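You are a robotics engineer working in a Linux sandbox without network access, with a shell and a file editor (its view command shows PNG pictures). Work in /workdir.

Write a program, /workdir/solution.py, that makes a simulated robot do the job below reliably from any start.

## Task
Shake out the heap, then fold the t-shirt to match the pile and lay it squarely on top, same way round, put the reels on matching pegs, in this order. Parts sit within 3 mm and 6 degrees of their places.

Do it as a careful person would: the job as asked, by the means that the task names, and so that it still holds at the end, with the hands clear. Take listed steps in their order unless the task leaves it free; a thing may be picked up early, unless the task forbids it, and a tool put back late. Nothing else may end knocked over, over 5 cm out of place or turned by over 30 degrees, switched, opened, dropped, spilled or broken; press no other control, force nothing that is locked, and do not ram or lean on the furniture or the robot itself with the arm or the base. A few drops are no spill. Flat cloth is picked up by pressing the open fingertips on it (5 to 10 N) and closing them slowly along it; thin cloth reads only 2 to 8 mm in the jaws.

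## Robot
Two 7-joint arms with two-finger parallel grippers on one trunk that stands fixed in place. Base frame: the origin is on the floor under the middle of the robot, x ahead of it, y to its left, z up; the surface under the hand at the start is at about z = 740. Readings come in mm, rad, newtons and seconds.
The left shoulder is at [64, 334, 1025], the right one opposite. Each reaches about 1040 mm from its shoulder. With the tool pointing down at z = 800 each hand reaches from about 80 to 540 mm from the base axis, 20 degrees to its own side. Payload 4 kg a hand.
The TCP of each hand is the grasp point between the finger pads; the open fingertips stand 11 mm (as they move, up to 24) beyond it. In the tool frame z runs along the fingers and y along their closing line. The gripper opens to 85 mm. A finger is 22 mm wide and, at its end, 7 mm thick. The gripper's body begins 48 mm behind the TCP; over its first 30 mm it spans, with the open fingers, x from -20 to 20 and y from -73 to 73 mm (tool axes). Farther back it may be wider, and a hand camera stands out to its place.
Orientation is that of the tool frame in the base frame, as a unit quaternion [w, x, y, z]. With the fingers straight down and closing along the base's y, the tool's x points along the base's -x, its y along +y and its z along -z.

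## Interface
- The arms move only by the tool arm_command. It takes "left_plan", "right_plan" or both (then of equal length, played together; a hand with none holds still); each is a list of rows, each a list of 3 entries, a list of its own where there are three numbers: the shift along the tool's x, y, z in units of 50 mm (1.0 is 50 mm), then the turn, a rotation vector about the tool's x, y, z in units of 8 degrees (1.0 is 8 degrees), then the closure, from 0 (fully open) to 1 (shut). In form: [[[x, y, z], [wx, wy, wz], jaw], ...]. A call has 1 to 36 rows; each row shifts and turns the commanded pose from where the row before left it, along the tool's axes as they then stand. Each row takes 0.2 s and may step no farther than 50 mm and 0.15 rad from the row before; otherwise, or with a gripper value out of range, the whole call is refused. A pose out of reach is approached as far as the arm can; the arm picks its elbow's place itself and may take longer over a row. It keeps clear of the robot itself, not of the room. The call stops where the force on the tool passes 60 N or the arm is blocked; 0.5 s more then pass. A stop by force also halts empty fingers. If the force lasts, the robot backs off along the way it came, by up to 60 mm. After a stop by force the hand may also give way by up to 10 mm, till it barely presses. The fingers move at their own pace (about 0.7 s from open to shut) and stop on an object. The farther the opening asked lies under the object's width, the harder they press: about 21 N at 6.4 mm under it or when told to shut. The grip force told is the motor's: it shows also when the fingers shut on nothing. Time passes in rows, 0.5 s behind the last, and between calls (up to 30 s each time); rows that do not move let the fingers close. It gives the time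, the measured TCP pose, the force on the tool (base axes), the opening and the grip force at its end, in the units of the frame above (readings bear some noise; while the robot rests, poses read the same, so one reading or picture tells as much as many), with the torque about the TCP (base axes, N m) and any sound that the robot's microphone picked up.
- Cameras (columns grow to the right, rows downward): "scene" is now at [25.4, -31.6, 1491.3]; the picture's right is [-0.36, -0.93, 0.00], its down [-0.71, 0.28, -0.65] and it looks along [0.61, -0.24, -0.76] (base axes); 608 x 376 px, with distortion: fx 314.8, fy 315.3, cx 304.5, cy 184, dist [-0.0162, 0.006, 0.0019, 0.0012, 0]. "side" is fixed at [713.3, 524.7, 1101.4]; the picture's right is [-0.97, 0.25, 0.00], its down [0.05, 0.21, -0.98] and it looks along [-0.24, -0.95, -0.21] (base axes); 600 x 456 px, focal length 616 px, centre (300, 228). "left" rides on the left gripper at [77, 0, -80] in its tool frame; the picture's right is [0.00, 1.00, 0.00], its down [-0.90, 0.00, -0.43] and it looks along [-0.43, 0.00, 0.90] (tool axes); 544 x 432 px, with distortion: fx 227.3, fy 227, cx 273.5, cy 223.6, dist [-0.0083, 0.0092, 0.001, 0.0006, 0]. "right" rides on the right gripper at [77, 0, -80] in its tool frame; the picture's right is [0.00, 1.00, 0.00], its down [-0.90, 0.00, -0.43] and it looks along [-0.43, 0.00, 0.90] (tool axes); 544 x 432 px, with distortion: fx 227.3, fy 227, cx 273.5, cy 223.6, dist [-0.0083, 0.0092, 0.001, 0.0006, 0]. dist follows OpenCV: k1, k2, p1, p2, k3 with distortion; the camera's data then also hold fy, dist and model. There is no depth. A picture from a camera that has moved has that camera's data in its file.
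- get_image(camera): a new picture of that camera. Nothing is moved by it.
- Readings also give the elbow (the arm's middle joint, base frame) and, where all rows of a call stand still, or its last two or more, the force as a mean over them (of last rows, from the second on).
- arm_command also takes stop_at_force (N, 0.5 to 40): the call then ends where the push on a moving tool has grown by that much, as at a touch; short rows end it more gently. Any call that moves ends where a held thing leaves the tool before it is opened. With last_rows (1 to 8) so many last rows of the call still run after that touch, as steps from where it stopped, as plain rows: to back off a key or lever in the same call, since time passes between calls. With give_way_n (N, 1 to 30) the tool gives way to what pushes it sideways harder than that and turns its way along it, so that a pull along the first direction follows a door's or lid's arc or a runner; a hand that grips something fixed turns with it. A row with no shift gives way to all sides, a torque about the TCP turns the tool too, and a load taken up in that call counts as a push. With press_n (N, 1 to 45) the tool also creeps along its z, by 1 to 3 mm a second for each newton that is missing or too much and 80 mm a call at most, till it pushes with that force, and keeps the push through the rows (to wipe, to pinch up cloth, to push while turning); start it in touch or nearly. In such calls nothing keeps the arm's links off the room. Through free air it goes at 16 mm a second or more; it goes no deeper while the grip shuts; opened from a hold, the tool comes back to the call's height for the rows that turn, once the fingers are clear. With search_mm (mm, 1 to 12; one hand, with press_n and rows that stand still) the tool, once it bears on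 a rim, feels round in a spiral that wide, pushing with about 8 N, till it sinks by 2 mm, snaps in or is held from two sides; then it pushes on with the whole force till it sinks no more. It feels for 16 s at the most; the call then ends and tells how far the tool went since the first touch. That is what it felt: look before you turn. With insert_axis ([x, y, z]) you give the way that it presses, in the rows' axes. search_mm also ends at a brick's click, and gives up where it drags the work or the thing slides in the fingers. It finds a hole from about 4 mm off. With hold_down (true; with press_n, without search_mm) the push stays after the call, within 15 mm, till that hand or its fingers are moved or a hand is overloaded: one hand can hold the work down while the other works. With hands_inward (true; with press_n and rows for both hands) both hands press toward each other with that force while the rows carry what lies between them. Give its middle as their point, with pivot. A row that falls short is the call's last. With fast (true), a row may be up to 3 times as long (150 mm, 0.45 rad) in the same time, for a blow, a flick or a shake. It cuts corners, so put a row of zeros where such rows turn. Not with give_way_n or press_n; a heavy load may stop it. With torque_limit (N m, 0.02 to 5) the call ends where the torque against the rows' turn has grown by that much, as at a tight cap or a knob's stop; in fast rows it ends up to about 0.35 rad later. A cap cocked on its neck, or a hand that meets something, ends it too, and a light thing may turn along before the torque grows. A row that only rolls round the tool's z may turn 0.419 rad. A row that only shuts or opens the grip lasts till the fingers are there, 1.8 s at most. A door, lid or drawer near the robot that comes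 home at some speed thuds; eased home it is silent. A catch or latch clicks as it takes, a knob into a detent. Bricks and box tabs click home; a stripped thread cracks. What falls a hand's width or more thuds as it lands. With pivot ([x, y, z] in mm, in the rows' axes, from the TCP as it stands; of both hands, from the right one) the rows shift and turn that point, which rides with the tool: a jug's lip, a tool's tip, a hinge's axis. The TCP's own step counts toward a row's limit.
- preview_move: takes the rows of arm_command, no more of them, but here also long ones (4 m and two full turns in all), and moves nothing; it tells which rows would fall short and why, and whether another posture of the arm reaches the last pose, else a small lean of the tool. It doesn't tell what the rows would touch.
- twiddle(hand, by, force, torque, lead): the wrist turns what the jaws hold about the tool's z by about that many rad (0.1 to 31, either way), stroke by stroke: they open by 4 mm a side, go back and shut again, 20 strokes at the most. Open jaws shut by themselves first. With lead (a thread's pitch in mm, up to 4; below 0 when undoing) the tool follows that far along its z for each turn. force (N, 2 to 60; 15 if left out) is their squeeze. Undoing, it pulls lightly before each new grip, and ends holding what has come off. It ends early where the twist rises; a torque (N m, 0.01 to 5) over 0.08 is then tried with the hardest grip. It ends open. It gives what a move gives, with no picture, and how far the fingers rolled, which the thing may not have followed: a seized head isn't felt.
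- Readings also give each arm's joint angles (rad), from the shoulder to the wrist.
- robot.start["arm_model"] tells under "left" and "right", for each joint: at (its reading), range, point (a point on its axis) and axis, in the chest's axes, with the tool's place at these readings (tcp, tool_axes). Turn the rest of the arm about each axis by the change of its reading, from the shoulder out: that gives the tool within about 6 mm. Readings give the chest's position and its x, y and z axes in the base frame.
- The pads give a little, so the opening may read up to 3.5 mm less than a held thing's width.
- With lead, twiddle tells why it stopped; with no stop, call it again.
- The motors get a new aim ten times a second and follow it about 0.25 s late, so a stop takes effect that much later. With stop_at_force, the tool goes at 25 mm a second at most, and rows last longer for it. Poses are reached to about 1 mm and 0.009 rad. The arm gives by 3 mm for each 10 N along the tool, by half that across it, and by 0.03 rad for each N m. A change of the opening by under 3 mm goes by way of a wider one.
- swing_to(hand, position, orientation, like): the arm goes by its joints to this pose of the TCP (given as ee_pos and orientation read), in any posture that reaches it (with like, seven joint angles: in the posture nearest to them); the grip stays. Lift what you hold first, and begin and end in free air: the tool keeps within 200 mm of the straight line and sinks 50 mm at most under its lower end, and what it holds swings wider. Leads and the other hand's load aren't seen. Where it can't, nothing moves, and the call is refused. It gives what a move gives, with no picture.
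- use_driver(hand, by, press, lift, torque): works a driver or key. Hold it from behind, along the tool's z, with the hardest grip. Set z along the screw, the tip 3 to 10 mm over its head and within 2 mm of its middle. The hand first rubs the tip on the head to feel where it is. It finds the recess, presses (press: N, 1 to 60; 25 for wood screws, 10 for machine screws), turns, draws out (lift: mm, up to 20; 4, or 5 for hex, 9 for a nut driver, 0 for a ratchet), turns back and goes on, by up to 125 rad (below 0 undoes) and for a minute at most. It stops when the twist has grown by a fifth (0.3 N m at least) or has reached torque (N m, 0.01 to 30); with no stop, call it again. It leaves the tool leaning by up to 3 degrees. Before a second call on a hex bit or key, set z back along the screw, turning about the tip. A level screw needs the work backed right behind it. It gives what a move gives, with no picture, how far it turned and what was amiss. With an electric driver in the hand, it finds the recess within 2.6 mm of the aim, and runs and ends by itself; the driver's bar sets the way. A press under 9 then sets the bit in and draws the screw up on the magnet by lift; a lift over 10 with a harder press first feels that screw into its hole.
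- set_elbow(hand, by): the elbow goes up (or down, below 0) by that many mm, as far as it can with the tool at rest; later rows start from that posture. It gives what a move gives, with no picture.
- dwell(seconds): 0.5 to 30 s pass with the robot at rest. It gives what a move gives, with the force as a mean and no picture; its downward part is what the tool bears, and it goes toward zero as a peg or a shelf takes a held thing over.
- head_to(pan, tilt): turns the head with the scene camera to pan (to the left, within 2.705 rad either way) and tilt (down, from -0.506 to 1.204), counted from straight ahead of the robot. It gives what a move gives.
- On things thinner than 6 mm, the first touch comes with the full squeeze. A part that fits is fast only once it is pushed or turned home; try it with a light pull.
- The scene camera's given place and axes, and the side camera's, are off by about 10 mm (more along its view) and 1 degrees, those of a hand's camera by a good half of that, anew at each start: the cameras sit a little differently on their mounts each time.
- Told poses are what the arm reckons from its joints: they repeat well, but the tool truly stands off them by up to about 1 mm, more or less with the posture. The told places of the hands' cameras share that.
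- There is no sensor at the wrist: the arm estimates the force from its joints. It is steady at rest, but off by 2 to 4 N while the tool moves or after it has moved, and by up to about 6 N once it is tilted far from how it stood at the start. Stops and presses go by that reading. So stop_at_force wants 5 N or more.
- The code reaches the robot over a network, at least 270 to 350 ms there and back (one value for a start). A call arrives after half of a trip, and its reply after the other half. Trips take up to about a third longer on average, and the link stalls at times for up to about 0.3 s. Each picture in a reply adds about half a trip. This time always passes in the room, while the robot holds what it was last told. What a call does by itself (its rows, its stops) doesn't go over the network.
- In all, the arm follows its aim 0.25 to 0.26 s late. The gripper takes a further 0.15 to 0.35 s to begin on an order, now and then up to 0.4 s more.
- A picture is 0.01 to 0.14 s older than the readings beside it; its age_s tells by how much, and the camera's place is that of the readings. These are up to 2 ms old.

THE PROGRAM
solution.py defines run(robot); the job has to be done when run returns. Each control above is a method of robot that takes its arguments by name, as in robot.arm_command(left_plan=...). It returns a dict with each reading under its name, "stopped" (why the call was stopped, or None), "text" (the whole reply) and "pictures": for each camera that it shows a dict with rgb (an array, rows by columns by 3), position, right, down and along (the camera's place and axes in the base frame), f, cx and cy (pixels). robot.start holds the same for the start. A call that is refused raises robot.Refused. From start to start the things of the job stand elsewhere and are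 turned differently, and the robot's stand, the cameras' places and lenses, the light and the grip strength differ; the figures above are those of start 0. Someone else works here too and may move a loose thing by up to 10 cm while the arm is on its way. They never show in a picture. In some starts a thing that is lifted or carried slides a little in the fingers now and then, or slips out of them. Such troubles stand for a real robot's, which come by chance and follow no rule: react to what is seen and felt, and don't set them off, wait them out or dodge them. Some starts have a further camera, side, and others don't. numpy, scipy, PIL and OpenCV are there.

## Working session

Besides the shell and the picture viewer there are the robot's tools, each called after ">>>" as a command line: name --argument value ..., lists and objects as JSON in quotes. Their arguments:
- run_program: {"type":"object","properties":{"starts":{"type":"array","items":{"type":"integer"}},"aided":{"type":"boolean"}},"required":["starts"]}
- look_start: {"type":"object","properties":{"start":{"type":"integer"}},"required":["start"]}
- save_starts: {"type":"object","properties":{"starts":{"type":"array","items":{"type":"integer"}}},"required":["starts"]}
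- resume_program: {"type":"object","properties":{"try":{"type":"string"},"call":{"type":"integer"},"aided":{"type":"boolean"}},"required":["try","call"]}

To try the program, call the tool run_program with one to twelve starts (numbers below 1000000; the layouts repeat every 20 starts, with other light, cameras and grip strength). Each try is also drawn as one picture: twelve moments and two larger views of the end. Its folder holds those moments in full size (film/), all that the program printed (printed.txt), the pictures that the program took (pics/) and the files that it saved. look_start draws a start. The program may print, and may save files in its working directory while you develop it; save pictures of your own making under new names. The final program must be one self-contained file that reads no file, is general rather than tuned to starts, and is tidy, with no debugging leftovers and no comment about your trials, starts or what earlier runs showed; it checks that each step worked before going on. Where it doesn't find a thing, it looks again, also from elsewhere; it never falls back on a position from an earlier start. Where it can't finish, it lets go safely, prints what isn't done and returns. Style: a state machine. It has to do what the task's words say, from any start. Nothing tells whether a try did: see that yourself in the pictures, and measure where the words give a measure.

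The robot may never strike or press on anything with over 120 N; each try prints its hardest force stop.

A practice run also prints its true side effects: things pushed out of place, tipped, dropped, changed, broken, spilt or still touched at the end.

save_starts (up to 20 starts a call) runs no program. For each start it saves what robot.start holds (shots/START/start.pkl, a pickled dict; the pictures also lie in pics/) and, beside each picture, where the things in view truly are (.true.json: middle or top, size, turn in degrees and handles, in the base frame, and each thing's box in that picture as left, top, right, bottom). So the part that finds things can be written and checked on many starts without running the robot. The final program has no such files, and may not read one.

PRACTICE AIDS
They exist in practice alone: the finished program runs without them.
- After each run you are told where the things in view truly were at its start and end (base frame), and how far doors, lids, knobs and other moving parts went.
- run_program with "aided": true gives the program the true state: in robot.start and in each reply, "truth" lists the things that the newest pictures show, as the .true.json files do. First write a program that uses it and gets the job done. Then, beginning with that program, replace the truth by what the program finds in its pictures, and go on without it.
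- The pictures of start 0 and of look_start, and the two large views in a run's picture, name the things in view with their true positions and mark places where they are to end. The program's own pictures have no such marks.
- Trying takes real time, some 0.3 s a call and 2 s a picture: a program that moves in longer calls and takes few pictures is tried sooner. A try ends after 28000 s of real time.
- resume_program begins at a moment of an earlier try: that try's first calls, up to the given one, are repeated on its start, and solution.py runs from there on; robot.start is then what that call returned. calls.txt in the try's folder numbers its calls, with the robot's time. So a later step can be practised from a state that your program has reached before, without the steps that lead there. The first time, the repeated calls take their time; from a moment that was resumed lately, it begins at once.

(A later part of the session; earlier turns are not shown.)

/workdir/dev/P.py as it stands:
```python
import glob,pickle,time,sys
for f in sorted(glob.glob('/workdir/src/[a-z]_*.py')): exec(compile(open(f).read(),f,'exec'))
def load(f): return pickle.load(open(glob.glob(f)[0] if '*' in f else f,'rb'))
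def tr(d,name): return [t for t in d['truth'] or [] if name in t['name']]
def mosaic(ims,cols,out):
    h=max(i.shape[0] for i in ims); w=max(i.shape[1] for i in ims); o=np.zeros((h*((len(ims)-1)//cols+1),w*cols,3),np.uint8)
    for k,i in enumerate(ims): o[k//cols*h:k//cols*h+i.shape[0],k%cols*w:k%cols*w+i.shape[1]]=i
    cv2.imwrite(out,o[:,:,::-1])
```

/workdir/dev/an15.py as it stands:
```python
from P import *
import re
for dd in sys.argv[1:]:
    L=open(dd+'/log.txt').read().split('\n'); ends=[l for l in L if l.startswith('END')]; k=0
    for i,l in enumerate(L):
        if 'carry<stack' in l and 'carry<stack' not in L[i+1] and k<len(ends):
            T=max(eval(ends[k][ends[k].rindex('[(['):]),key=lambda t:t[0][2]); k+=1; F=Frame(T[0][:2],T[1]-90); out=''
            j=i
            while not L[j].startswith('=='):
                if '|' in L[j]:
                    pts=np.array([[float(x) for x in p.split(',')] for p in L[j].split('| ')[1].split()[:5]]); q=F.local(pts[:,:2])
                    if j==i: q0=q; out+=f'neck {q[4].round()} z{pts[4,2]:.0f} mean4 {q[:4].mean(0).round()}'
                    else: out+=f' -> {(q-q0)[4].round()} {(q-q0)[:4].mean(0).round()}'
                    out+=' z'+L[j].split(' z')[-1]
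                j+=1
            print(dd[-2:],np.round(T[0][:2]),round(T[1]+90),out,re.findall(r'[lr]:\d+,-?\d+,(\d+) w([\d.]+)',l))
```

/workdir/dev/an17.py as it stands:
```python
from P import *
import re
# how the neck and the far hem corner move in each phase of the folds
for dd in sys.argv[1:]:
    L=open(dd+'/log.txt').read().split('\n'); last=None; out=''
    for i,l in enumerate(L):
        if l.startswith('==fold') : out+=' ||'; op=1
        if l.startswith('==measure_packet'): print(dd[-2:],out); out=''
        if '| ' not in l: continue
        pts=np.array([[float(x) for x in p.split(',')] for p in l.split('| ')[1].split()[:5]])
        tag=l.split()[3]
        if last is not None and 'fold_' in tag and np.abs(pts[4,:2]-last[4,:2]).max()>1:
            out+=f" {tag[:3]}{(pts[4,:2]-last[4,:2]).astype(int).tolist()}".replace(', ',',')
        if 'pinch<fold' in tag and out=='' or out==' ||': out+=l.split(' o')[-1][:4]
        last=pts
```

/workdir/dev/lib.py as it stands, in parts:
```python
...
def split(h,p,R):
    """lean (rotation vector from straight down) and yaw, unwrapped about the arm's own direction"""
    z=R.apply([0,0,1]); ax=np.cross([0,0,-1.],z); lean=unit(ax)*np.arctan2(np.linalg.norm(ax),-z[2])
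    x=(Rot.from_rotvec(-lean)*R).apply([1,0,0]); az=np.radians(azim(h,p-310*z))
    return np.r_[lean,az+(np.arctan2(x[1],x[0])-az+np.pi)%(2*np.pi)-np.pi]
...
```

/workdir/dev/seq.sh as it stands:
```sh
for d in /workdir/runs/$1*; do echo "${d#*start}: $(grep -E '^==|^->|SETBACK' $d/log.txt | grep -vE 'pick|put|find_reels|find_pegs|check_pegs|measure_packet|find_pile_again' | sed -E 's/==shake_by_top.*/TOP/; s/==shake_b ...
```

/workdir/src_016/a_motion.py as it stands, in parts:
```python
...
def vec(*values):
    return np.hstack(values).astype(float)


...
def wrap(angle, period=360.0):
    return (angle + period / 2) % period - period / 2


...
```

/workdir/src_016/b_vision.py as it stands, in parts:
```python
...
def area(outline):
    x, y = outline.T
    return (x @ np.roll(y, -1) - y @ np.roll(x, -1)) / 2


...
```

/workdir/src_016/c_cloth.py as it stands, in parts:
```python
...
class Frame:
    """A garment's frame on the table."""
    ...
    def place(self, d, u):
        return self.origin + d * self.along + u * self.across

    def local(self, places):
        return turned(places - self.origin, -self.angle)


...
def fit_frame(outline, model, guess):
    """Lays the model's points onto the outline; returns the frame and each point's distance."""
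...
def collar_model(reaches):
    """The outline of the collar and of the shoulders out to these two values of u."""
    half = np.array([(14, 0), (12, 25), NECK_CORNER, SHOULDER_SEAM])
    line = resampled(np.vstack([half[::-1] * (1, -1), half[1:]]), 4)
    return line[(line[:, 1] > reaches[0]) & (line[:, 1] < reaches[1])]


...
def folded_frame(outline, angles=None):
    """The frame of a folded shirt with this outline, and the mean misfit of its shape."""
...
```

```bash
cd /workdir; bash dev/seq.sh 018 | cut -c1-220; cd dev; python ov2.py /tmp/o.png 6 ../runs/018_start*; python an15.py ../runs/018_start*; python an17.py ../runs/018_start*; python pk2.py /tmp/pk2.png ../runs/018_start* | sed 's/.*mids/mids/'
```

```text
100: TOP one one one two flip HEM fs fs FA ==stack (True, 0.53) 
101: TOP one two two HEM fs fs FA ==stack (True, 0.94) 
102: TOP one two two HEM fs fs FA ==stack (True, 0.72) 
103: TOP one two two one two one two one two two flip HEM fs fs FA ==stack (True, 0.65) 
104: TOP one two one two two flip HEM fs fs FA ==stack (True, 0.58) 
105: TOP one two two HEM two HEM fs fs FA ==stack (True, 0.55) 
106: TOP one two two HEM fs fs FA ==stack (True, 0.45) 
107: TOP one two two HEM fs fs FA ==stack (True, 0.68) 
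108: TOP one two two HEM fs fs FA ==stack (True, 0.65) 
110: TOP one SETBACK the hands were stopped with the shirt: stopped in row 7 (left hand): the held thing left the tool; the commanded pose is now the measured one ==set_down one one two two HEM fs fs FA ==stack (True, 0.
111: TOP one two two flip HEM fs fs FA ==stack (True, 0.70) 
116: TOP one two two HEM fs fs FA ==stack (True, 0.55) 
00 25 shift [-4. -4.] ang 0.0 mis 2.6 over [7. 6.] [-0. -2.] print [131.   1.] | T c [ 4. -4.] neck [-99.   1.] z781 top 818 size None yaw None
01 21 shift [-4. -3.] ang -1.4 mis 4.5 over [8. 1.] [ 5. -3.] print [133.   1.] | T c [ 5. -1.] neck [-101.    1.] z779 top 814 size None yaw None
02 21 shift [ 1. -0.] ang 3.0 mis 3.5 over [12.  6.] [8. 5.] print [132.  -7.] | T c [10. -2.] neck [-100.  -10.] z782 top 814 size None yaw None
03 31 shift [-1. -2.] ang 0.8 mis 2.5 over [ 7. 14.] [ 5. 14.] print [135.  -1.] | T c [ 7. -1.] neck [-95.  -3.] z782 top 809 size None yaw None
04 26 shift [0. 1.] ang 4.1 mis 2.8 over [9. 4.] [9. 6.] print [139.   5.] | T c [10.  2.] neck [-95.  -4.] z782 top 813 size None yaw None
05 26 shift [ 4. -6.] ang 2.5 mis 2.6 over [ 2. 12.] [8. 3.] print [137.  -4.] | T c [13. -4.] neck [-89. -10.] z782 top 815 size None yaw None
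06 21 shift [-0. -4.] ang 0.1 mis 2.1 over [10.  9.] [8. 2.] print [137.   1.] | T c [11. -2.] neck [-99.   1.] z782 top 814 size None yaw None
07 21 shift [-1. -2.] ang -0.8 mis 3.3 over [4. 1.] [4. 1.] print [140.   0.] | T c [9. 1.] neck [-92.  -3.] z782 top 815 size None yaw None
08 22 shift [-4. -4.] ang 3.3 mis 2.8 over [10. 14.] [1. 3.] print [126.   7.] | T c [ 5. -5.] neck [-101.   -4.] z780 top 816 size None yaw None
10 24 shift [ 2. -4.] ang -2.1 mis 4.1 over [6. 2.] [12. -3.] print [138.   1.] | T c [13. -5.] neck [-97.  -5.] z782 top 810 size None yaw None
11 23 shift [ 1. -4.] ang 4.9 mis 1.8 over [ 8. 12.] [9. 4.] print [138.   6.] | T c [10. -5.] neck [-92.  -7.] z782 top 817 size None yaw None
16 21 shift [ 2. -6.] ang -2.4 mis 2.7 over [5. 5.] [9. 1.] print [138.  -1.] | T c [12. -5.] neck [-90.   4.] z782 top 816 size None yaw None
00 [426. 275.] 23 neck [-97.  -0.] z782 mean4 [-48. -19.] z817 -> [-3.  1.] [-1.  0.] z818 -> [-2.  1.] [-1.  0.] z818 [('820', '6.4'), ('815', '6.8')]
01 [437. 274.] 4 neck [-100.    2.] z780 mean4 [-51.  -6.] z820 -> [-1. -1.] [-1.  0.] z818 -> [-1. -1.] [-0.  0.] z814 [('823', '6.7'), ('818', '6.7')]
02 [545. 290.] -3 neck [-99. -11.] z781 mean4 [-36.   5.] z823 -> [-1.  1.] [-0.  0.] z822 -> [-1.  1.] [-0.  0.] z814 [('822', '7.6'), ('815', '6.3')]
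03 [496. 261.] -7 neck [-96.  -1.] z782 mean4 [-58.   9.] z822 -> [ 0. -2.] [-1. -0.] z820 -> [ 0. -2.] [-1. -0.] z809 [('822', '6.7'), ('816', '6.3')]
04 [436. 281.] 2 neck [-95.  -3.] z782 mean4 [-41.  20.] z820 -> [-0. -1.] [-1. -0.] z819 -> [-0. -1.] [-1. -0.] z813 [('822', '7.2'), ('818', '6.5')]
05 [644. 299.] 29 neck [-89.  -9.] z782 mean4 [-35.   6.] z821 -> [-0. -1.] [-0. -0.] z818 -> [-0. -1.] [-0. -0.] z815 [('819', '6.4'), ('819', '6.8')]
06 [423. 273.] 18 neck [-101.    7.] z781 mean4 [-34.  14.] z820 -> [-1. -1.] [-1. -0.] z817 -> [ 2. -7.] [-0. -0.] z814 [('821', '6.0'), ('818', '6.7')]
07 [441. 268.] -30 neck [-90.  -4.] z783 mean4 [-43.  -2.] z818 -> [-1.  0.] [-1.  0.] z818 -> [-1.  0.] [-1.  0.] z815 [('817', '7.2'), ('816', '6.8')]
08 [667. 368.] -15 neck [-99.  -6.] z781 mean4 [-38.  -6.] z820 -> [-2.  0.] [-0.  0.] z820 -> [-2.  1.] [-0.  0.] z816 [('825', '6.3'), ('813', '5.2')]
10 [441. 283.] 5 neck [-98.  -6.] z782 mean4 [-40.  -8.] z824 -> [0. 0.] [-1.  0.] z823 -> [1. 2.] [-0.  0.] z810 [('821', '7.6'), ('817', '6.8')]
11 [556. 329.] -20 neck [-91.  -7.] z782 mean4 [-41. -10.] z824 -> [-1. -0.] [-1.  0.] z820 -> [-1. -0.] [-1.  0.] z817 [('824', '6.8'), ('815', '5.5')]
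16 [660. 330.] 34 neck [-90.   3.] z782 mean4 [-38.  -6.] z816 -> [-0.  1.] [-1.  0.] z818 -> [-0.  1.] [-1.  1.] z816 [('815', '6.7'), ('814', '6.3')]
00  ||0.94 || ||
01  ||0.94 pin[1,2] || || pin[2,1]
02  ||0.91 || ||
03  ||0.93 || || pin[2,-1]
04  ||0.96 pin[2,2] || pin[1,-2] || pin[2,3]
05  ||0.92 || ||
06  ||0.92 || || pin[5,-1]
07  ||0.93 || || pin[2,1]
08  ||0.91 || ||
10  ||0.92 pin[2,2] || pin[2,-1] ||
11  ||0.94 car[1,2] || pin[2,-3] || pin[4,-2]
16  ||0.93 pin[2,2] || || pin[5,0]
mids -0/164 -2/162 -1/164 0/162 -2/158 => neck [14.  6.] -1/166 -0/164 1/164
mids 1/164 -1/162 -1/160 -3/164 -4/164 => neck [13.  3.] -1/176 -0/172 0/168
mids -1/162 -2/162 -2/164 -2/166 -4/164 => neck [10. -0.] -7/182 -2/178 -0/174
mids -2/185 -4/179 -5/176 -4/171 -3/170 => neck [14.  1.] -0/189 -2/181 -3/178
mids 2/172 1/169 3/170 2/168 2/167 => neck [15. -1.] -1/176 0/174 0/172
../runs/018_start105 'NoneType' object has no attribute 'mean'
mids 7/172 5/172 2/176 1/178 -1/178 => neck [17. -1.] 9/176 5/176 1/178
mids 0/164 -1/160 1/160 3/162 1/164 => neck [16.  3.] -3/174 0/170 2/168
mids 3/166 1/163 1/162 1/160 -3/156 => neck [12.  0.] 6/170 3/165 3/168
mids 2/158 -0/158 -0/160 2/163 1/160 => neck [13.  2.] 7/168 2/168 0/166
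mids 3/172 2/172 1/170 -1/164 -3/160 => neck [16. -3.] 3/172 2/172 -0/172
mids 4/162 2/160 2/160 3/165 1/163 => neck [16.  3.] -7/178 -1/170 -0/166
```

View /tmp/o.png

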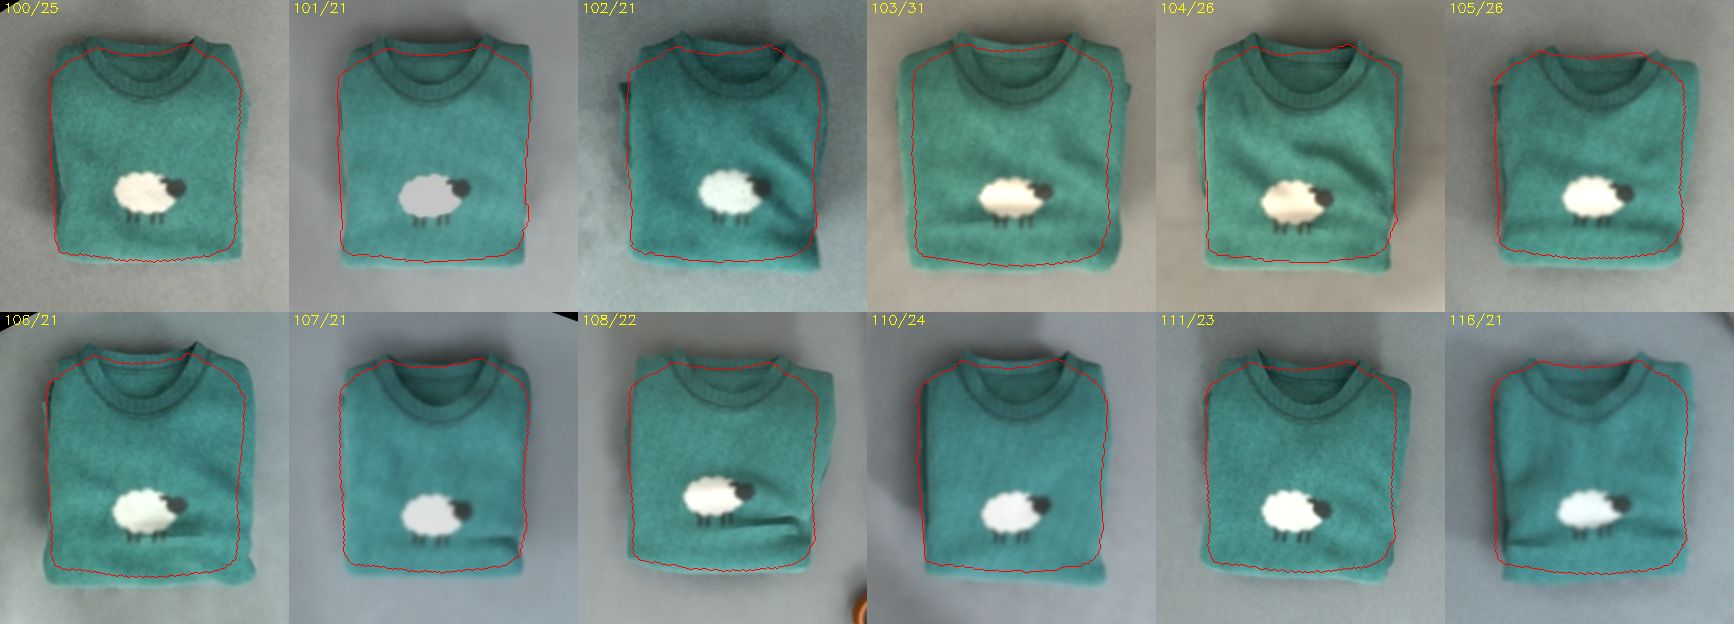

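```bash
cd /workdir/dev; cp -r ../src ../src_018; cat > sides.py <<'EOF'
from P import *
ims=[]
for dd in sys.argv[3:]:
    for f in sorted(glob.glob(dd+f'/p*_{sys.argv[2]}.pkl')):
        im=load(f)['pic']['rgb'][0:260,110:440]; im=np.clip(im.astype(float)*150/np.percentile(im,75).clip(60),0,255).astype(np.uint8).copy()
        cv2.putText(im,dd.split('start')[1],(3,12),0,0.45,(255,255,0)); ims.append(im)
mosaic(ims,4,sys.argv[1])
EOF
python sides.py /tmp/s.png side ../runs/018_start*
```

```text
(no output)
```

View /tmp/s.png

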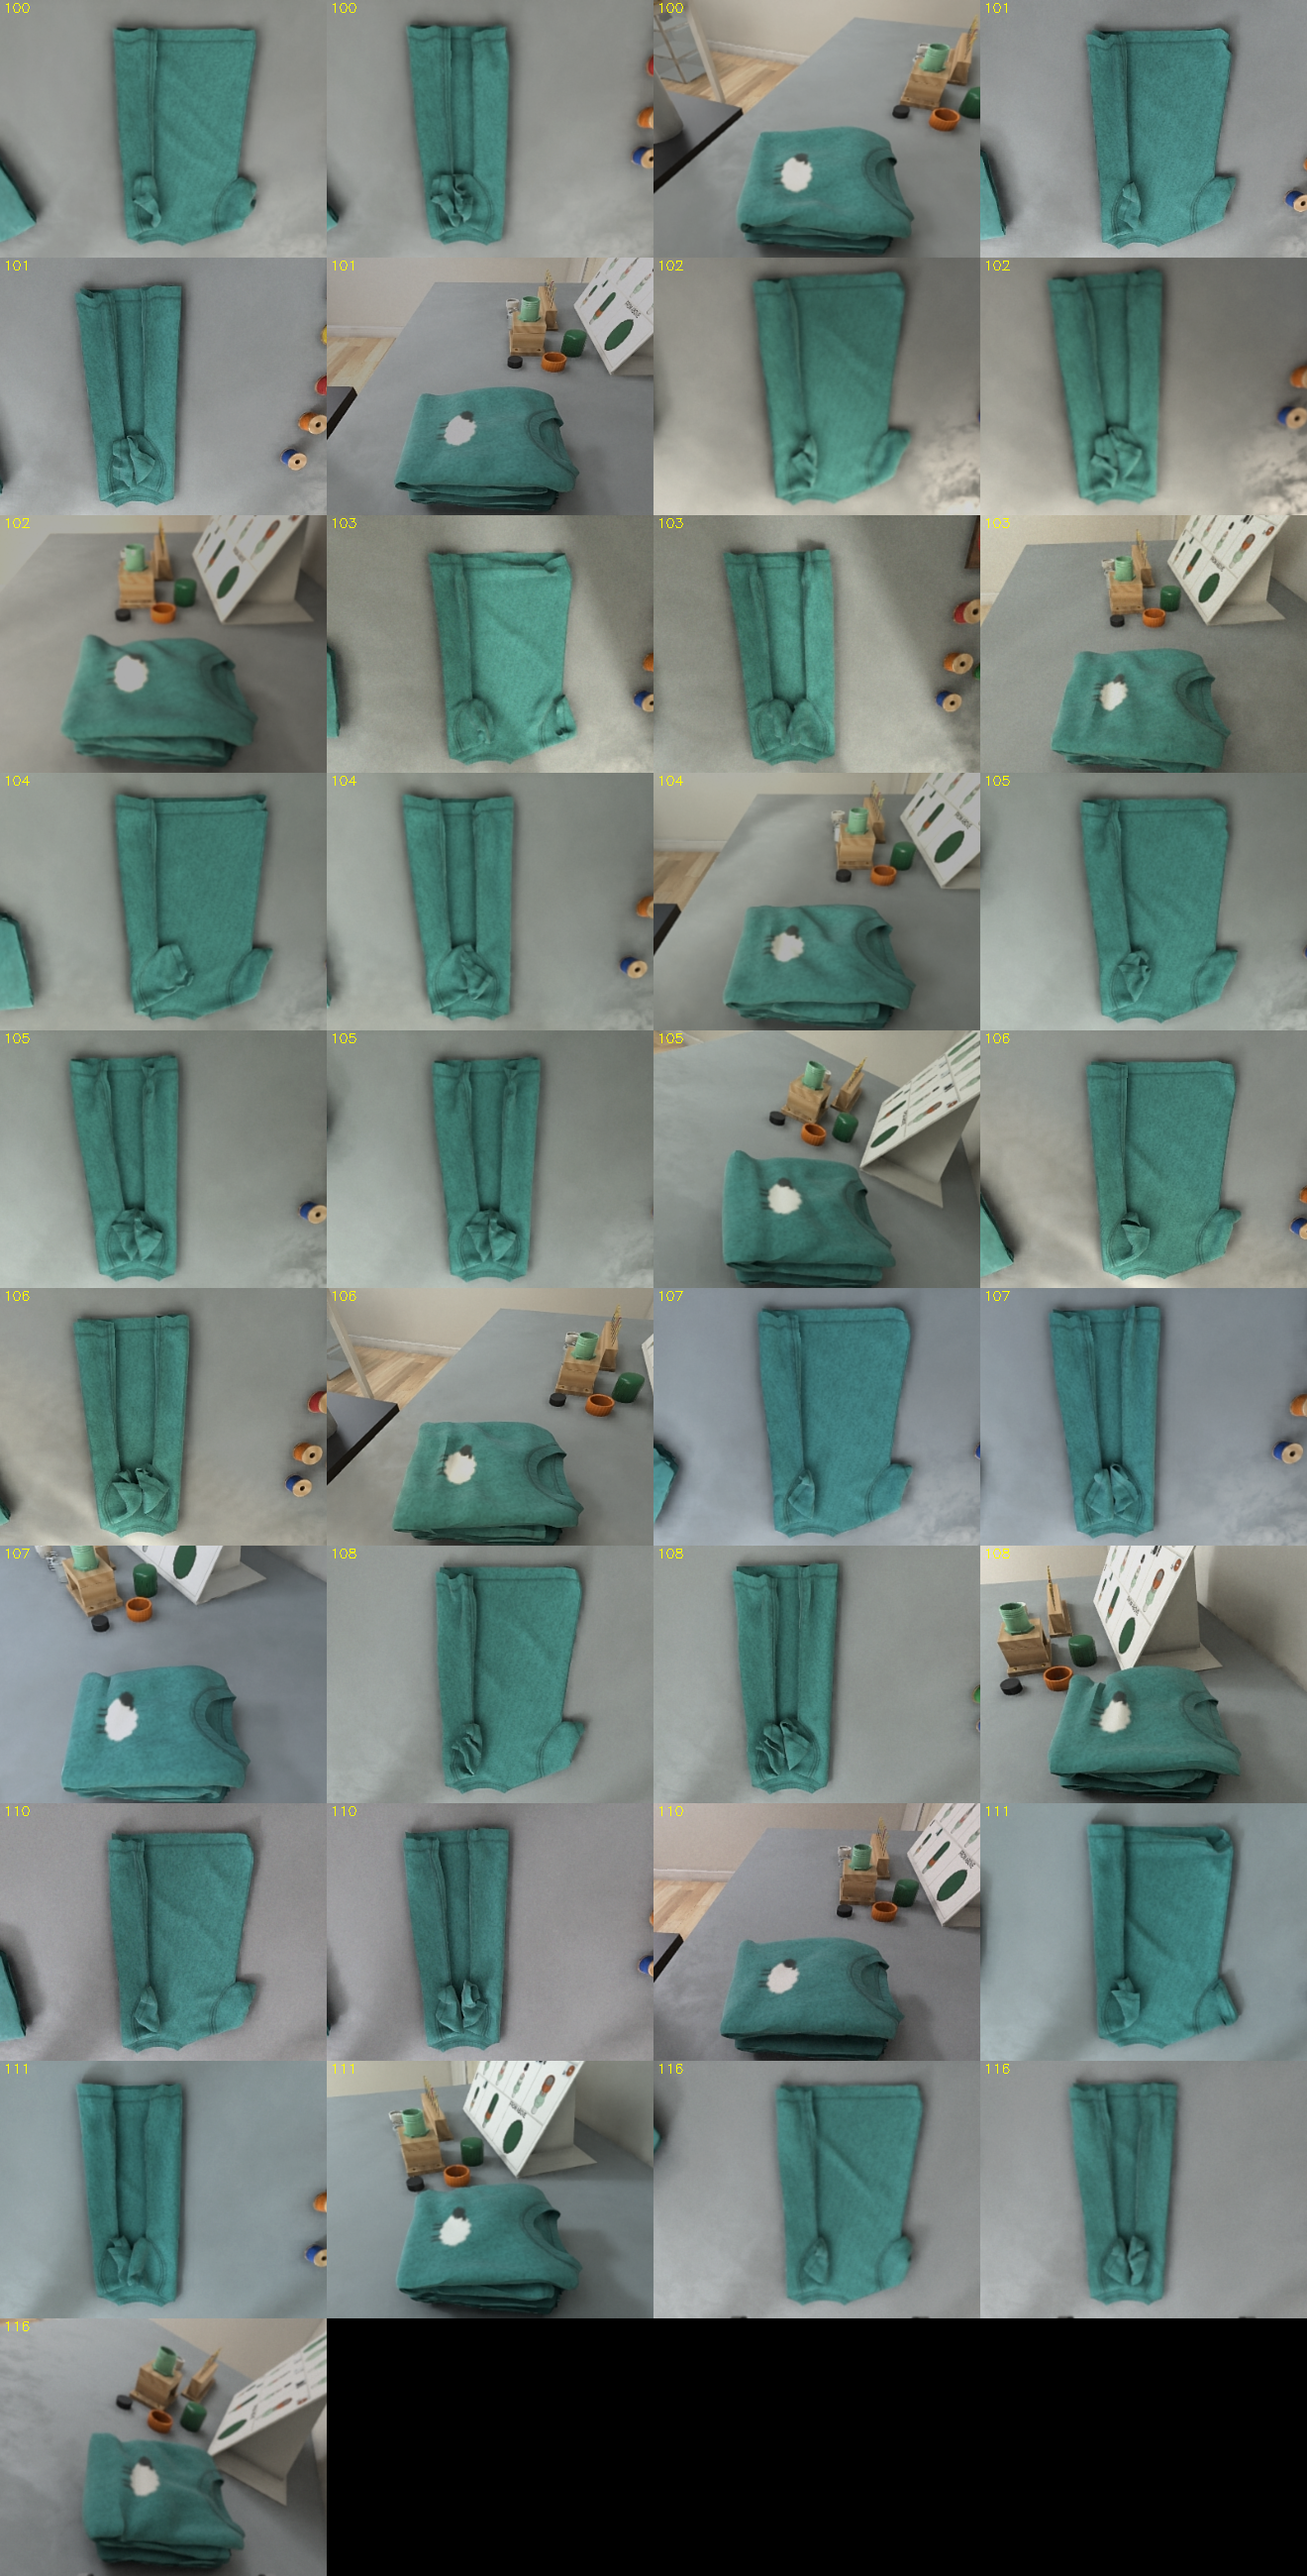

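```bash
cd /workdir/dev; cat > ck.py <<'EOF'
from P import *
for dd in sys.argv[1:]:
  for f in sorted(glob.glob(dd+'/check*.pkl'),key=lambda f:int(f.split('check')[1][:-4])):
    k=int(f.split('check')[1][:-4]); bare,outline,o,a=load(f); d=load(f'{dd}/p{k:02d}_left*')
    P,_=folded_frame(bare,[a]); F,mis=folded_frame(outline,[P.angle]); B,L=P.local(bare),P.local(outline)
    C,g=fit_frame(outline,collar_model((-62,62)),F); C0,g0=fit_frame(bare,collar_model((-62,62)),P)
    t=tr(d,'mended')[0]; T=max(tr(d,'folded'),key=lambda t:t['centre'][2]); TF=Frame(T['centre'][:2],T['yaw']-90)
    (c,s,an)=cv2.minAreaRect(outline.astype(np.float32)); (c,s0,an)=cv2.minAreaRect(bare.astype(np.float32))
    S=F.local(outline); mid=S[(S[:,0]>25)&(S[:,0]<175)]; out=max(S[:,1].max()-np.median(mid[mid[:,1]>0,1]),np.median(mid[mid[:,1]<0,1])-S[:,1].min())
    print(dd[-3:],f"collar {P.local(C.place(8,0))[1]:.0f} bare {P.local(C0.place(8,0))[1]:.0f} true {TF.local(np.array(t['neck'][:2]))[1]:.0f} ang {wrap(F.angle-P.angle):.1f} mis {mis:.1f} fill {area(outline)/s[0]/s[1]:.2f} {area(bare)/s0[0]/s0[1]:.2f} out {out:.0f} over {vec(L.max(0)-B.max(0),B.min(0)-L.min(0)).max():.0f} size {np.round(sorted(s))} {np.round(sorted(s0))}")
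EOF
python ck.py ../runs/015_start* ../runs/016_start* ../runs/018_start*
```

```text
t60 collar -24 bare -4 true -20 ang 10.0 mis 3.5 fill 0.86 0.89 out 11 over 25 size [193. 203.] [172. 193.]
t60 collar -8 bare 4 true -10 ang 5.1 mis 3.2 fill 0.88 0.89 out 7 over 19 size [188. 201.] [171. 192.]
t62 collar 16 bare 6 true 20 ang -3.9 mis 3.4 fill 0.88 0.89 out 10 over 11 size [194. 201.] [174. 194.]
t63 collar -1 bare -0 true 1 ang 0.2 mis 1.9 fill 0.90 0.89 out 3 over 7 size [184. 204.] [174. 195.]
t64 collar 2 bare 1 true 9 ang -5.7 mis 4.0 fill 0.87 0.89 out 10 over 14 size [178. 203.] [170. 191.]
t66 collar 3 bare -2 true -37 ang 4.6 mis 4.0 fill 0.84 0.89 out 9 over 25 size [194. 207.] [171. 195.]
t66 collar -3 bare 0 true -6 ang 4.8 mis 2.7 fill 0.88 0.90 out 7 over 11 size [183. 202.] [171. 194.]
t67 collar -1 bare -5 true -6 ang 5.1 mis 3.1 fill 0.88 0.90 out 6 over 5 size [176. 203.] [173. 195.]
t69 collar -9 bare -3 true -9 ang 1.9 mis 3.4 fill 0.87 0.90 out 11 over 20 size [192. 193.] [169. 188.]
t69 collar -10 bare -1 true -10 ang 4.5 mis 3.1 fill 0.79 0.90 out 23 over 24 size [200. 212.] [170. 189.]
t70 collar -1 bare 2 true 0 ang -0.6 mis 3.5 fill 0.86 0.89 out 9 over 10 size [182. 197.] [169. 190.]
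t73 collar -4 bare 0 true -5 ang 1.0 mis 2.1 fill 0.87 0.90 out 9 over 7 size [186. 203.] [174. 193.]
t76 collar 18 bare 2 true 21 ang -2.5 mis 3.9 fill 0.83 0.91 out 16 over 17 size [205. 209.] [178. 195.]
t79 collar -5 bare 1 true -4 ang 2.2 mis 3.3 fill 0.85 0.90 out 10 over 17 size [189. 193.] [167. 186.]
t80 collar -14 bare 2 true -12 ang 2.1 mis 3.3 fill 0.86 0.89 out 12 over 15 size [200. 212.] [173. 196.]
t81 collar 8 bare -0 true 13 ang -0.4 mis 4.6 fill 0.87 0.89 out 5 over 18 size [175. 220.] [178. 202.]
t81 collar -0 bare 2 true 1 ang 1.2 mis 4.8 fill 0.84 0.89 out 13 over 14 size [182. 222.] [179. 201.]
t83 collar -6 bare 1 true -47 ang 7.9 mis 3.8 fill 0.85 0.90 out 7 over 27 size [196. 209.] [175. 196.]
t84 collar -7 bare -4 true -17 ang 0.3 mis 4.4 fill 0.86 0.90 out 9 over 18 size [180. 211.] [176. 196.]
t85 collar -27 bare 3 true -20 ang 5.5 mis 3.5 fill 0.85 0.91 out 12 over 14 size [191. 202.] [176. 193.]
t86 collar -26 bare 0 true -18 ang 7.5 mis 4.6 fill 0.84 0.89 out 14 over 19 size [196. 209.] [173. 194.]
t86 collar 1 bare -4 true -6 ang 9.3 mis 4.7 fill 0.82 0.89 out 11 over 22 size [186. 211.] [172. 194.]
t87 collar -8 bare -4 true -11 ang 4.0 mis 4.9 fill 0.88 0.90 out 9 over 13 size [176. 212.] [174. 196.]
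t87 collar -9 bare -4 true -10 ang 4.2 mis 4.3 fill 0.82 0.89 out 14 over 14 size [190. 216.] [174. 197.]
t88 collar -6 bare -3 true -4 ang -1.9 mis 3.5 fill 0.83 0.90 out 11 over 15 size [196. 204.] [173. 192.]
t90 collar 3 bare 1 true 6 ang -3.7 mis 4.2 fill 0.83 0.89 out 12 over 15 size [198. 206.] [169. 191.]
t90 collar 14 bare 3 true 15 ang -2.9 mis 4.2 fill 0.90 0.88 out 7 over 8 size [171. 204.] [170. 191.]
t91 collar -27 bare 1 true -26 ang 5.7 mis 4.0 fill 0.84 0.90 out 15 over 12 size [188. 202.] [174. 192.]
t94 collar -14 bare 1 true -14 ang 6.7 mis 3.1 fill 0.86 0.90 out 7 over 14 size [187. 201.] [173. 192.]
100 collar -3 bare 3 true 1 ang 0.0 mis 2.6 fill 0.90 0.89 out 6 over 7 size [178. 203.] [173. 196.]
101 collar -5 bare -5 true 1 ang -1.4 mis 4.5 fill 0.91 0.90 out 5 over 8 size [173. 208.] [175. 194.]
102 collar -14 bare -4 true -10 ang 3.0 mis 3.5 fill 0.88 0.89 out 9 over 12 size [186. 211.] [176. 195.]
103 collar -7 bare -4 true -3 ang 0.8 mis 2.5 fill 0.89 0.90 out 5 over 14 size [209. 215.] [180. 204.]
104 collar -6 bare -1 true -4 ang 4.1 mis 2.8 fill 0.88 0.91 out 7 over 9 size [185. 210.] [174. 196.]
105 collar -12 bare 0 true -10 ang 2.5 mis 2.6 fill 0.86 0.91 out 11 over 12 size [187. 196.] [171. 188.]
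106 collar 0 bare 4 true 1 ang 0.1 mis 2.1 fill 0.91 0.89 out 4 over 10 size [190. 220.] [180. 202.]
107 collar -3 bare -4 true -3 ang -0.8 mis 3.3 fill 0.89 0.90 out 7 over 4 size [173. 201.] [172. 193.]
108 collar -3 bare 0 true -4 ang 3.3 mis 2.8 fill 0.87 0.90 out 7 over 14 size [187. 198.] [171. 188.]
110 collar -9 bare 6 true -5 ang -2.1 mis 4.1 fill 0.89 0.89 out 4 over 12 size [172. 207.] [172. 193.]
111 collar -10 bare 3 true -7 ang 4.9 mis 1.8 fill 0.88 0.90 out 10 over 12 size [186. 199.] [173. 191.]
116 collar 1 bare -1 true 4 ang -2.4 mis 2.7 fill 0.88 0.91 out 7 over 9 size [183. 202.] [177. 192.]
```

```bash
cd /workdir; cat src/f_reels.py
```

```text
# ---------------------------------------------------------------------------------------------
# Putting reels on pegs
# ---------------------------------------------------------------------------------------------

REEL_OPENING, GRIP_HEIGHT, GRIP_DEPTH, STRAY_DEPTH = 48.0, 21.0, 12.0, 9.0
SEATED_TOP = BOARD_TOP + REEL_HEIGHT
CARRY_RISE = BOARD_TOP + REEL_HEIGHT + 10 - TABLE
WITH_REEL = (24.0, 0.12)
FREE_SPOTS = np.array([(x, y) for x in (670, 570) for y in (-230, -140, -50)], float)
FAR_PLACES = [(850, -500), (850, -250), (750, 50), (280, -560), (330, 0), (560, 200)]


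def leaning_pose(point, depth, tilt, yaws):
    """Poses with this point between the fingers, so far from their tips, leaning along the yaw."""
    yaws = np.asarray(yaws, float)[..., None]
    poses = np.concatenate([point + 0 * yaws, tilt * towards(yaws[..., 0]), yaws], -1)
    poses[..., :3] += depth * rotation_of(poses).apply([0, 0, 1])
    return poses


def reel_pose(place, foot, tilt, yaws):
    """Poses that hold an upright reel standing at this place and height."""
    return leaning_pose(vec(place, foot + GRIP_HEIGHT), GRIP_DEPTH, tilt, yaws)


def reel_cost(poses, openings, obstacles):
    """Grows as the right arm nears its limits and as its hand nears the obstacles, which are balls."""
    balls, cost = arm_shape(RIGHT, poses)
    local = np.array([(x, side, z) for x in (-7, 0, 7) for side in (1, -1) for z in (-4, -14, -24, -34)], float)
    local = local * (1, 0, 1) + local * (0, 1, 0) * (np.reshape(openings, (-1, 1, 1)) / 2 + 4)
    fingers = at_height(poses[:, None, :3] + local @ rotation_of(poses).inv().as_matrix(), 4.0)
    gap = np.minimum(clearance(fingers, obstacles), clearance(balls[:, 2:], obstacles) + 12)
    return cost + (np.maximum(6 - gap, 0) / 1.6) ** 2


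def plan_reel_grip(place, peg, obstacles):
    """The lean and the yaws at both ends that keep the arm in reach and the fingers off other things."""
    best = None
    for tilt in (0, 8, -8, 15, -15, 19, -19, 24, -24):
        ends = []
        for end, foot in ((place, TABLE), (peg, BOARD_TOP)):
            yaws = bearing(end - SHOULDER[RIGHT][:2]) + np.arange(-130, 131, 10)
            others = obstacles[length(obstacles[:, :2] - end) > 12]
            ends.append((yaws, reel_cost(reel_pose(end, foot, tilt, yaws), REEL_OPENING, others)
                         + arm_shape(RIGHT, reel_pose(end, TABLE + CARRY_RISE, tilt, yaws))[1]))
        (picks, pick_cost), (puts, put_cost) = ends
        total = pick_cost[:, None] + put_cost + ((picks[:, None] - puts) / 50) ** 2 + (tilt / 15) ** 2
        i, j = np.unravel_index(np.argmin(total), total.shape)
        if best is None or total[i, j] < best[0]:
            best = total[i, j], tilt, picks[i], puts[j]
    return best[1:]


def plan_stray_grip(centre, axis, obstacles, tried):
    """The pose and the opening to take a reel however it lies, and the lean to set it down with.

    Held across its axis, the reel is stood upright by that lean; held otherwise, it is only moved.
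    Poses like those that were tried before are avoided."""
    yaws = bearing(centre - SHOULDER[RIGHT]) + np.arange(-135, 136, 3)
    skew = np.degrees(np.arcsin(np.abs(towards(yaws + 90) @ axis[:2])))
    askew = np.minimum(skew, 90 - skew)
    openings = towards(skew) @ (2 * REEL_RADIUS, REEL_HEIGHT) + 10 + askew / 4
    turn = wrap(60 - np.degrees(np.arctan2(axis[2], towards(yaws) @ axis[:2])), 180) + 30
    plans = []
    for tilt, offset in itertools.product((-30, -22, -12, 0, 12, 24, 36, 46, 56), (0, -7, 7)):
        poses = leaning_pose(centre + offset * at_height(towards(yaws), 0), STRAY_DEPTH, tilt, yaws)
        standing = np.clip(tilt + turn, -24, 56)
        short = np.abs(tilt + turn - standing)
        stands = (short < 24) & (skew < 16)
        cost = (np.maximum(*[reel_cost(poses, openings - closed, obstacles) for closed in (0, 6 + askew / 2)])
                + np.minimum((askew / 5) ** 2, 10) + (tilt / 40) ** 2 + abs(offset) / 3
                + np.where(stands, (short / 10) ** 2, 9) + sum(12 * (length(poses - pose) < 22) for pose in tried))
        k = np.argmin(cost)
        plans.append((cost[k], poses[k], openings[k], standing[k] if stands[k] else tilt))
    return min(plans, key=lambda plan: plan[0])[1:]


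def merged(rows, reach):
    """Averages the rows whose first two entries lie within reach of each other."""
    groups = []
    for row in rows:
        group = next((g for g in groups if length(g[0][:2] - row[:2]) < reach), None)
        if group is None:
            groups.append([row])
        else:
            group.append(row)
    return np.reshape([np.median(group, 0) for group in groups], (-1, rows.shape[1]))


class ReelWork:
    """Finds pegs and reels and moves one reel at a time, with the right hand."""

    def __init__(self, arms, eyes):
        self.arms, self.eyes = arms, eyes
        self.middle = self.resting_pose = None
        self.pegs = np.zeros((0, 3))
        self.reels = np.zeros((0, 3))
        self.filled, self.spots_used, self.grips_tried = set(), set(), []

    # Looking

    def find_pegs(self):
        for place in [self.middle + (110, 0)] + SEARCH_PLACES:
            rough = peg_discs(self.eyes.look(RIGHT, vec(place, BOARD_TOP), 230), TABLE_GRID)
            if len(rough) < 2:
                continue
            board = vec(rough[:, :2].mean(0), BOARD_TOP)
            outward = bearing(board - SHOULDER[RIGHT])
            found = [peg_discs(self.eyes.look(RIGHT, board, 115, yaws=[outward + turn]), Grid.around(board, 170, 1.5))
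                     for turn in (-25, 60)]
            self.pegs = merged(np.vstack(found), 8)
            if len(self.pegs) >= len(rough):
                return
        raise Setback("the pegs were not found")

    def find_reels(self, wanted):
        """Looks for the reels that stand on the table, from more places while hues are missing."""
        holes, views = np.zeros((0, 2)), []
        groups = [self.middle] + [FREE_SPOTS[k] for k in self.spots_used]
        stances = [(place, lean) for place in groups for lean in ((0, -22), (24, 0))]
        for place, lean in stances + [(place, (10, -10)) for place in SEARCH_PLACES[1:3]]:
            views.append(self.eyes.look(RIGHT, vec(place, REEL_TOP), 190, lean=lean))
            holes = np.vstack([holes, reel_holes(views[-1], TABLE_GRID)])
            places = [p for p in merged(holes, 14) if ground_at(p, self.pegs) == TABLE]
            wool = [sum(wool_chroma(view, p) for view in views) for p in places]
            self.reels = np.reshape([vec(p, bearing(w)) for p, w in zip(places, wool)], (-1, 3))
            if len(views) >= len(stances) and all(self.reel_for(peg) is not None for peg in wanted):
                return

    def reel_for(self, peg):
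        """The index of the reel whose hue is nearest to this peg's, and nearer to it than to any other."""
        gaps = np.abs(wrap(self.reels[:, None, 2] - self.pegs[:, 2]))
        fitting = [k for k in np.argsort(gaps[:, peg]) if gaps[k].argmin() == peg and gaps[k, peg] < 15]
        return fitting[0] if fitting else None

    def close_views(self, place, distance=115):
        outward = bearing(place - SHOULDER[RIGHT][:2])
        return [self.eyes.look(RIGHT, vec(place, TABLE + 24), distance, yaws=[outward + 50 * side],
                               lean=turned((8, -18 * side), outward)) for side in (-1, 1)]

    def likely_places(self, peg):
        """Yields groups of places where this peg's reel may be, looking farther afield as it goes."""
        tried = [self.pegs[peg, :2]]
        if self.reel_for(peg) is not None:
            yield self.reels[[self.reel_for(peg)], :2]
        for count, place in enumerate([FREE_SPOTS[k] for k in self.spots_used] + SEARCH_PLACES + FAR_PLACES):
            view = self.eyes.look(RIGHT, vec(place, TABLE), 260, yaws=[bearing(place - SHOULDER[RIGHT][:2])])
            unknown = [hole for hole in reel_holes(view, TABLE_GRID)
                       if length(np.vstack([self.reels, self.pegs])[:, :2] - hole).min() > 20]
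            for patch in list(wool_patches(view, TABLE_GRID, self.pegs[peg, 2])[:3]) + unknown:
                if length(np.array(tried) - patch).min() > 30:
                    tried.append(patch)
                    yield patch[None]
            if count == len(self.spots_used):
                yield self.pegs[:, :2]

    def find_stray(self, peg):
        """The middle and the axis of this peg's reel, wherever and however it lies, or None."""
        for places in self.likely_places(peg):
            views = self.close_views(places.mean(0), 115 + np.ptp(places[:, 0]) / 5)
            centre, axis, score = max((fit_reel(views, self.pegs, peg, p) for p in places), key=lambda fit: fit[2])
            if score > 0.76:
                return centre, axis
        return None

    def is_seated(self, peg, centre, axis):
        offset = centre - vec(self.pegs[peg, :2], SEATED_TOP - REEL_HEIGHT / 2)
        return length(offset[:2]) < 5 and abs(offset[2]) < 6 and axis[2] > 0.95

    def check_pegs(self):
        """Looks at the board for the pegs that have their own reel seated on them."""
        views = self.close_views(self.pegs[:, :2].mean(0), 150)
        fits = {peg: fit_reel(views, self.pegs, peg, self.pegs[peg, :2]) for peg in self.filled}
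        self.filled = {peg for peg, (centre, axis, score) in fits.items()
                       if score > 0.55 and self.is_seated(peg, centre, axis)}

    def hole_near(self, place, z, reach):
        holes = reel_holes(self.eyes.view(RIGHT), Grid.around(place, 45, 1.0), z, shaded=True)
        holes = holes[length(holes - place) < reach]
        return holes[0] if len(holes) else None

    def obstacles(self):
        """Balls that cover the pegs and the reels, as far as they are known."""
        reels = [vec(reel[:2], TABLE) for reel in self.reels] + [vec(self.pegs[k, :2], BOARD_TOP) for k in self.filled]
        return np.array([vec(peg[:2], BOARD_TOP + z, 5) for peg in self.pegs for z in (6, 14, 22, 30)]
                        + [vec(foot + (0, 0, z), 18) for foot in reels for z in (8, 18, 28)])

    # Handling

    def holds_reel(self):
        return self.arms.opening[RIGHT] == 0 and self.arms.width(RIGHT) > 25

    def grip(self, *approach):
        if self.arms.move(*[{RIGHT: pose} for pose in approach], stop_at_force=8):
            raise Setback("the fingers met something beside the reel")
        self.arms.move({RIGHT: None, "open": 0, "rows": 2})
        self.resting_pose = approach[-1]
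        if not self.holds_reel():
            raise Setback("the fingers did not close on the reel")

    def carry(self, *poses):
        if self.arms.move(*[{RIGHT: pose} for pose in poses], pace=WITH_REEL) or not self.holds_reel():
            raise Setback("the reel was lost on the way")

    def pick(self, index, peg):
        """Takes up a standing reel and brings it over the peg."""
        arms, place, target = self.arms, self.reels[index, :2], self.pegs[peg, :2]
        tilt, yaw, put_yaw = plan_reel_grip(place, target, self.obstacles())
        arms.travel(RIGHT, reel_pose(place, TABLE + 110, tilt, yaw))
        arms.move({RIGHT: reel_pose(place, TABLE + 48, tilt, yaw), "open": REEL_OPENING, "rows": 3})
        place = self.hole_near(place, REEL_TOP, 8)
        if place is None:
            raise Setback("the reel is not where it was")
        self.grip(reel_pose(place, TABLE + 36, tilt, yaw), reel_pose(place, TABLE, tilt, yaw))
        self.reels = np.delete(self.reels, index, 0)
        self.carry(reel_pose(place, TABLE + CARRY_RISE, tilt, yaw),
                   reel_pose(target, TABLE + CARRY_RISE, tilt, put_yaw))

    def put(self, peg):
        arms, target = self.arms, self.pegs[peg, :2]
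        hole = self.hole_near(target, REEL_TOP + CARRY_RISE, 15)
        if hole is None:
            raise Setback("the reel does not show in the hand")
        above = arms.pose(RIGHT) + vec(target - hole, 0, 0, 0, 0)
        seated = above - vec(0, 0, TABLE + CARRY_RISE - BOARD_TOP - 0.5, 0, 0, 0)
        arms.move({RIGHT: above, "rows": 2}, {RIGHT: seated}, stop_at_force=8)
        if arms.pose(RIGHT)[2] > seated[2] + 16 and self.holds_reel():
            down = arms.rotation(RIGHT).inv().apply([0, 0, -1]).tolist()
            arms.move({RIGHT: None, "rows": 3}, press_n=8, search_mm=6, insert_axis=down)
        if arms.pose(RIGHT)[2] > seated[2] + 16:
            raise Setback("the reel did not go onto its peg")
        self.let_go()
        self.filled.add(peg)

    def stand_up(self, centre, axis):
        """Takes a stray reel to a free spot on the table and sets it down there, upright if it can."""
        arms = self.arms
        self.reels = self.reels[length(self.reels[:, :2] - centre[:2]) > 20]
        obstacles = self.obstacles()
        others = obstacles[length(obstacles[:, :2] - centre[:2]) > 8]
        pose, opening, tilt = plan_stray_grip(centre, axis, others, self.grips_tried)
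        self.grips_tried.append(pose)
        held_axis = rotation_of(pose).inv().apply(axis)
        options = []
        for k, spot in enumerate(FREE_SPOTS):
            outward = unit(spot - SHOULDER[RIGHT][:2])
            yaws = bearing(outward) + np.arange(-130, 131, 10)
            poses = leaning_pose(vec(spot, TABLE + REEL_HEIGHT / 2), STRAY_DEPTH, tilt, yaws)
            cost = (reel_cost(poses, FULL_OPENING, obstacles) + ((yaws - pose[5]) / 90) ** 2 + k / 10
                    + 6 * (rotation_of(poses).apply(held_axis)[:, :2] @ outward) ** 2)
            options.append((cost.min() + 99 * (length(obstacles[:, :2] - spot).min() < 70), k, poses[cost.argmin()]))
        _, spot, goal = min(options, key=lambda option: option[0])

        back = vec(-rotation_of(pose).apply([0, 0, 1]), 0, 0, 0)
        up = vec(0, 0, 80, 0, 0, 0)
        if not arms.travel(RIGHT, pose + 50 * back + up):
            raise Setback("the hand cannot get to the reel")
        arms.move({RIGHT: pose + 50 * back, "open": opening, "rows": 3})
        self.grip(pose)
        self.spots_used.add(spot)
        self.carry(pose + up, goal + up)
        self.resting_pose = goal
        self.put_back()

    def put_back(self):
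        """Sets a reel that is still in the hand down on the table, and frees the hand."""
        if self.holds_reel():
            here, down = self.arms.pose(RIGHT), self.resting_pose
            z = max(here[2], down[2] + CARRY_RISE + 10)
            self.arms.move(*[{RIGHT: vec(pose[:2], z, pose[3:])} for pose in (here, down)], pace=WITH_REEL)
            self.arms.move({RIGHT: down}, stop_at_force=6)
        self.let_go()

    def let_go(self):
        pose = self.arms.pose(RIGHT)
        if self.arms.opening[RIGHT] == 0:
            self.arms.set_opening([RIGHT], max(self.arms.width(RIGHT), 2 * REEL_RADIUS) + 10)
        clear = pose - vec(24 * rotation_of(pose).apply([0, 0, 1]), 0, 0, 0)
        self.arms.move({RIGHT: clear, "rows": 2}, {RIGHT: clear + vec(0, 0, 50, 0, 0, 0)})
```

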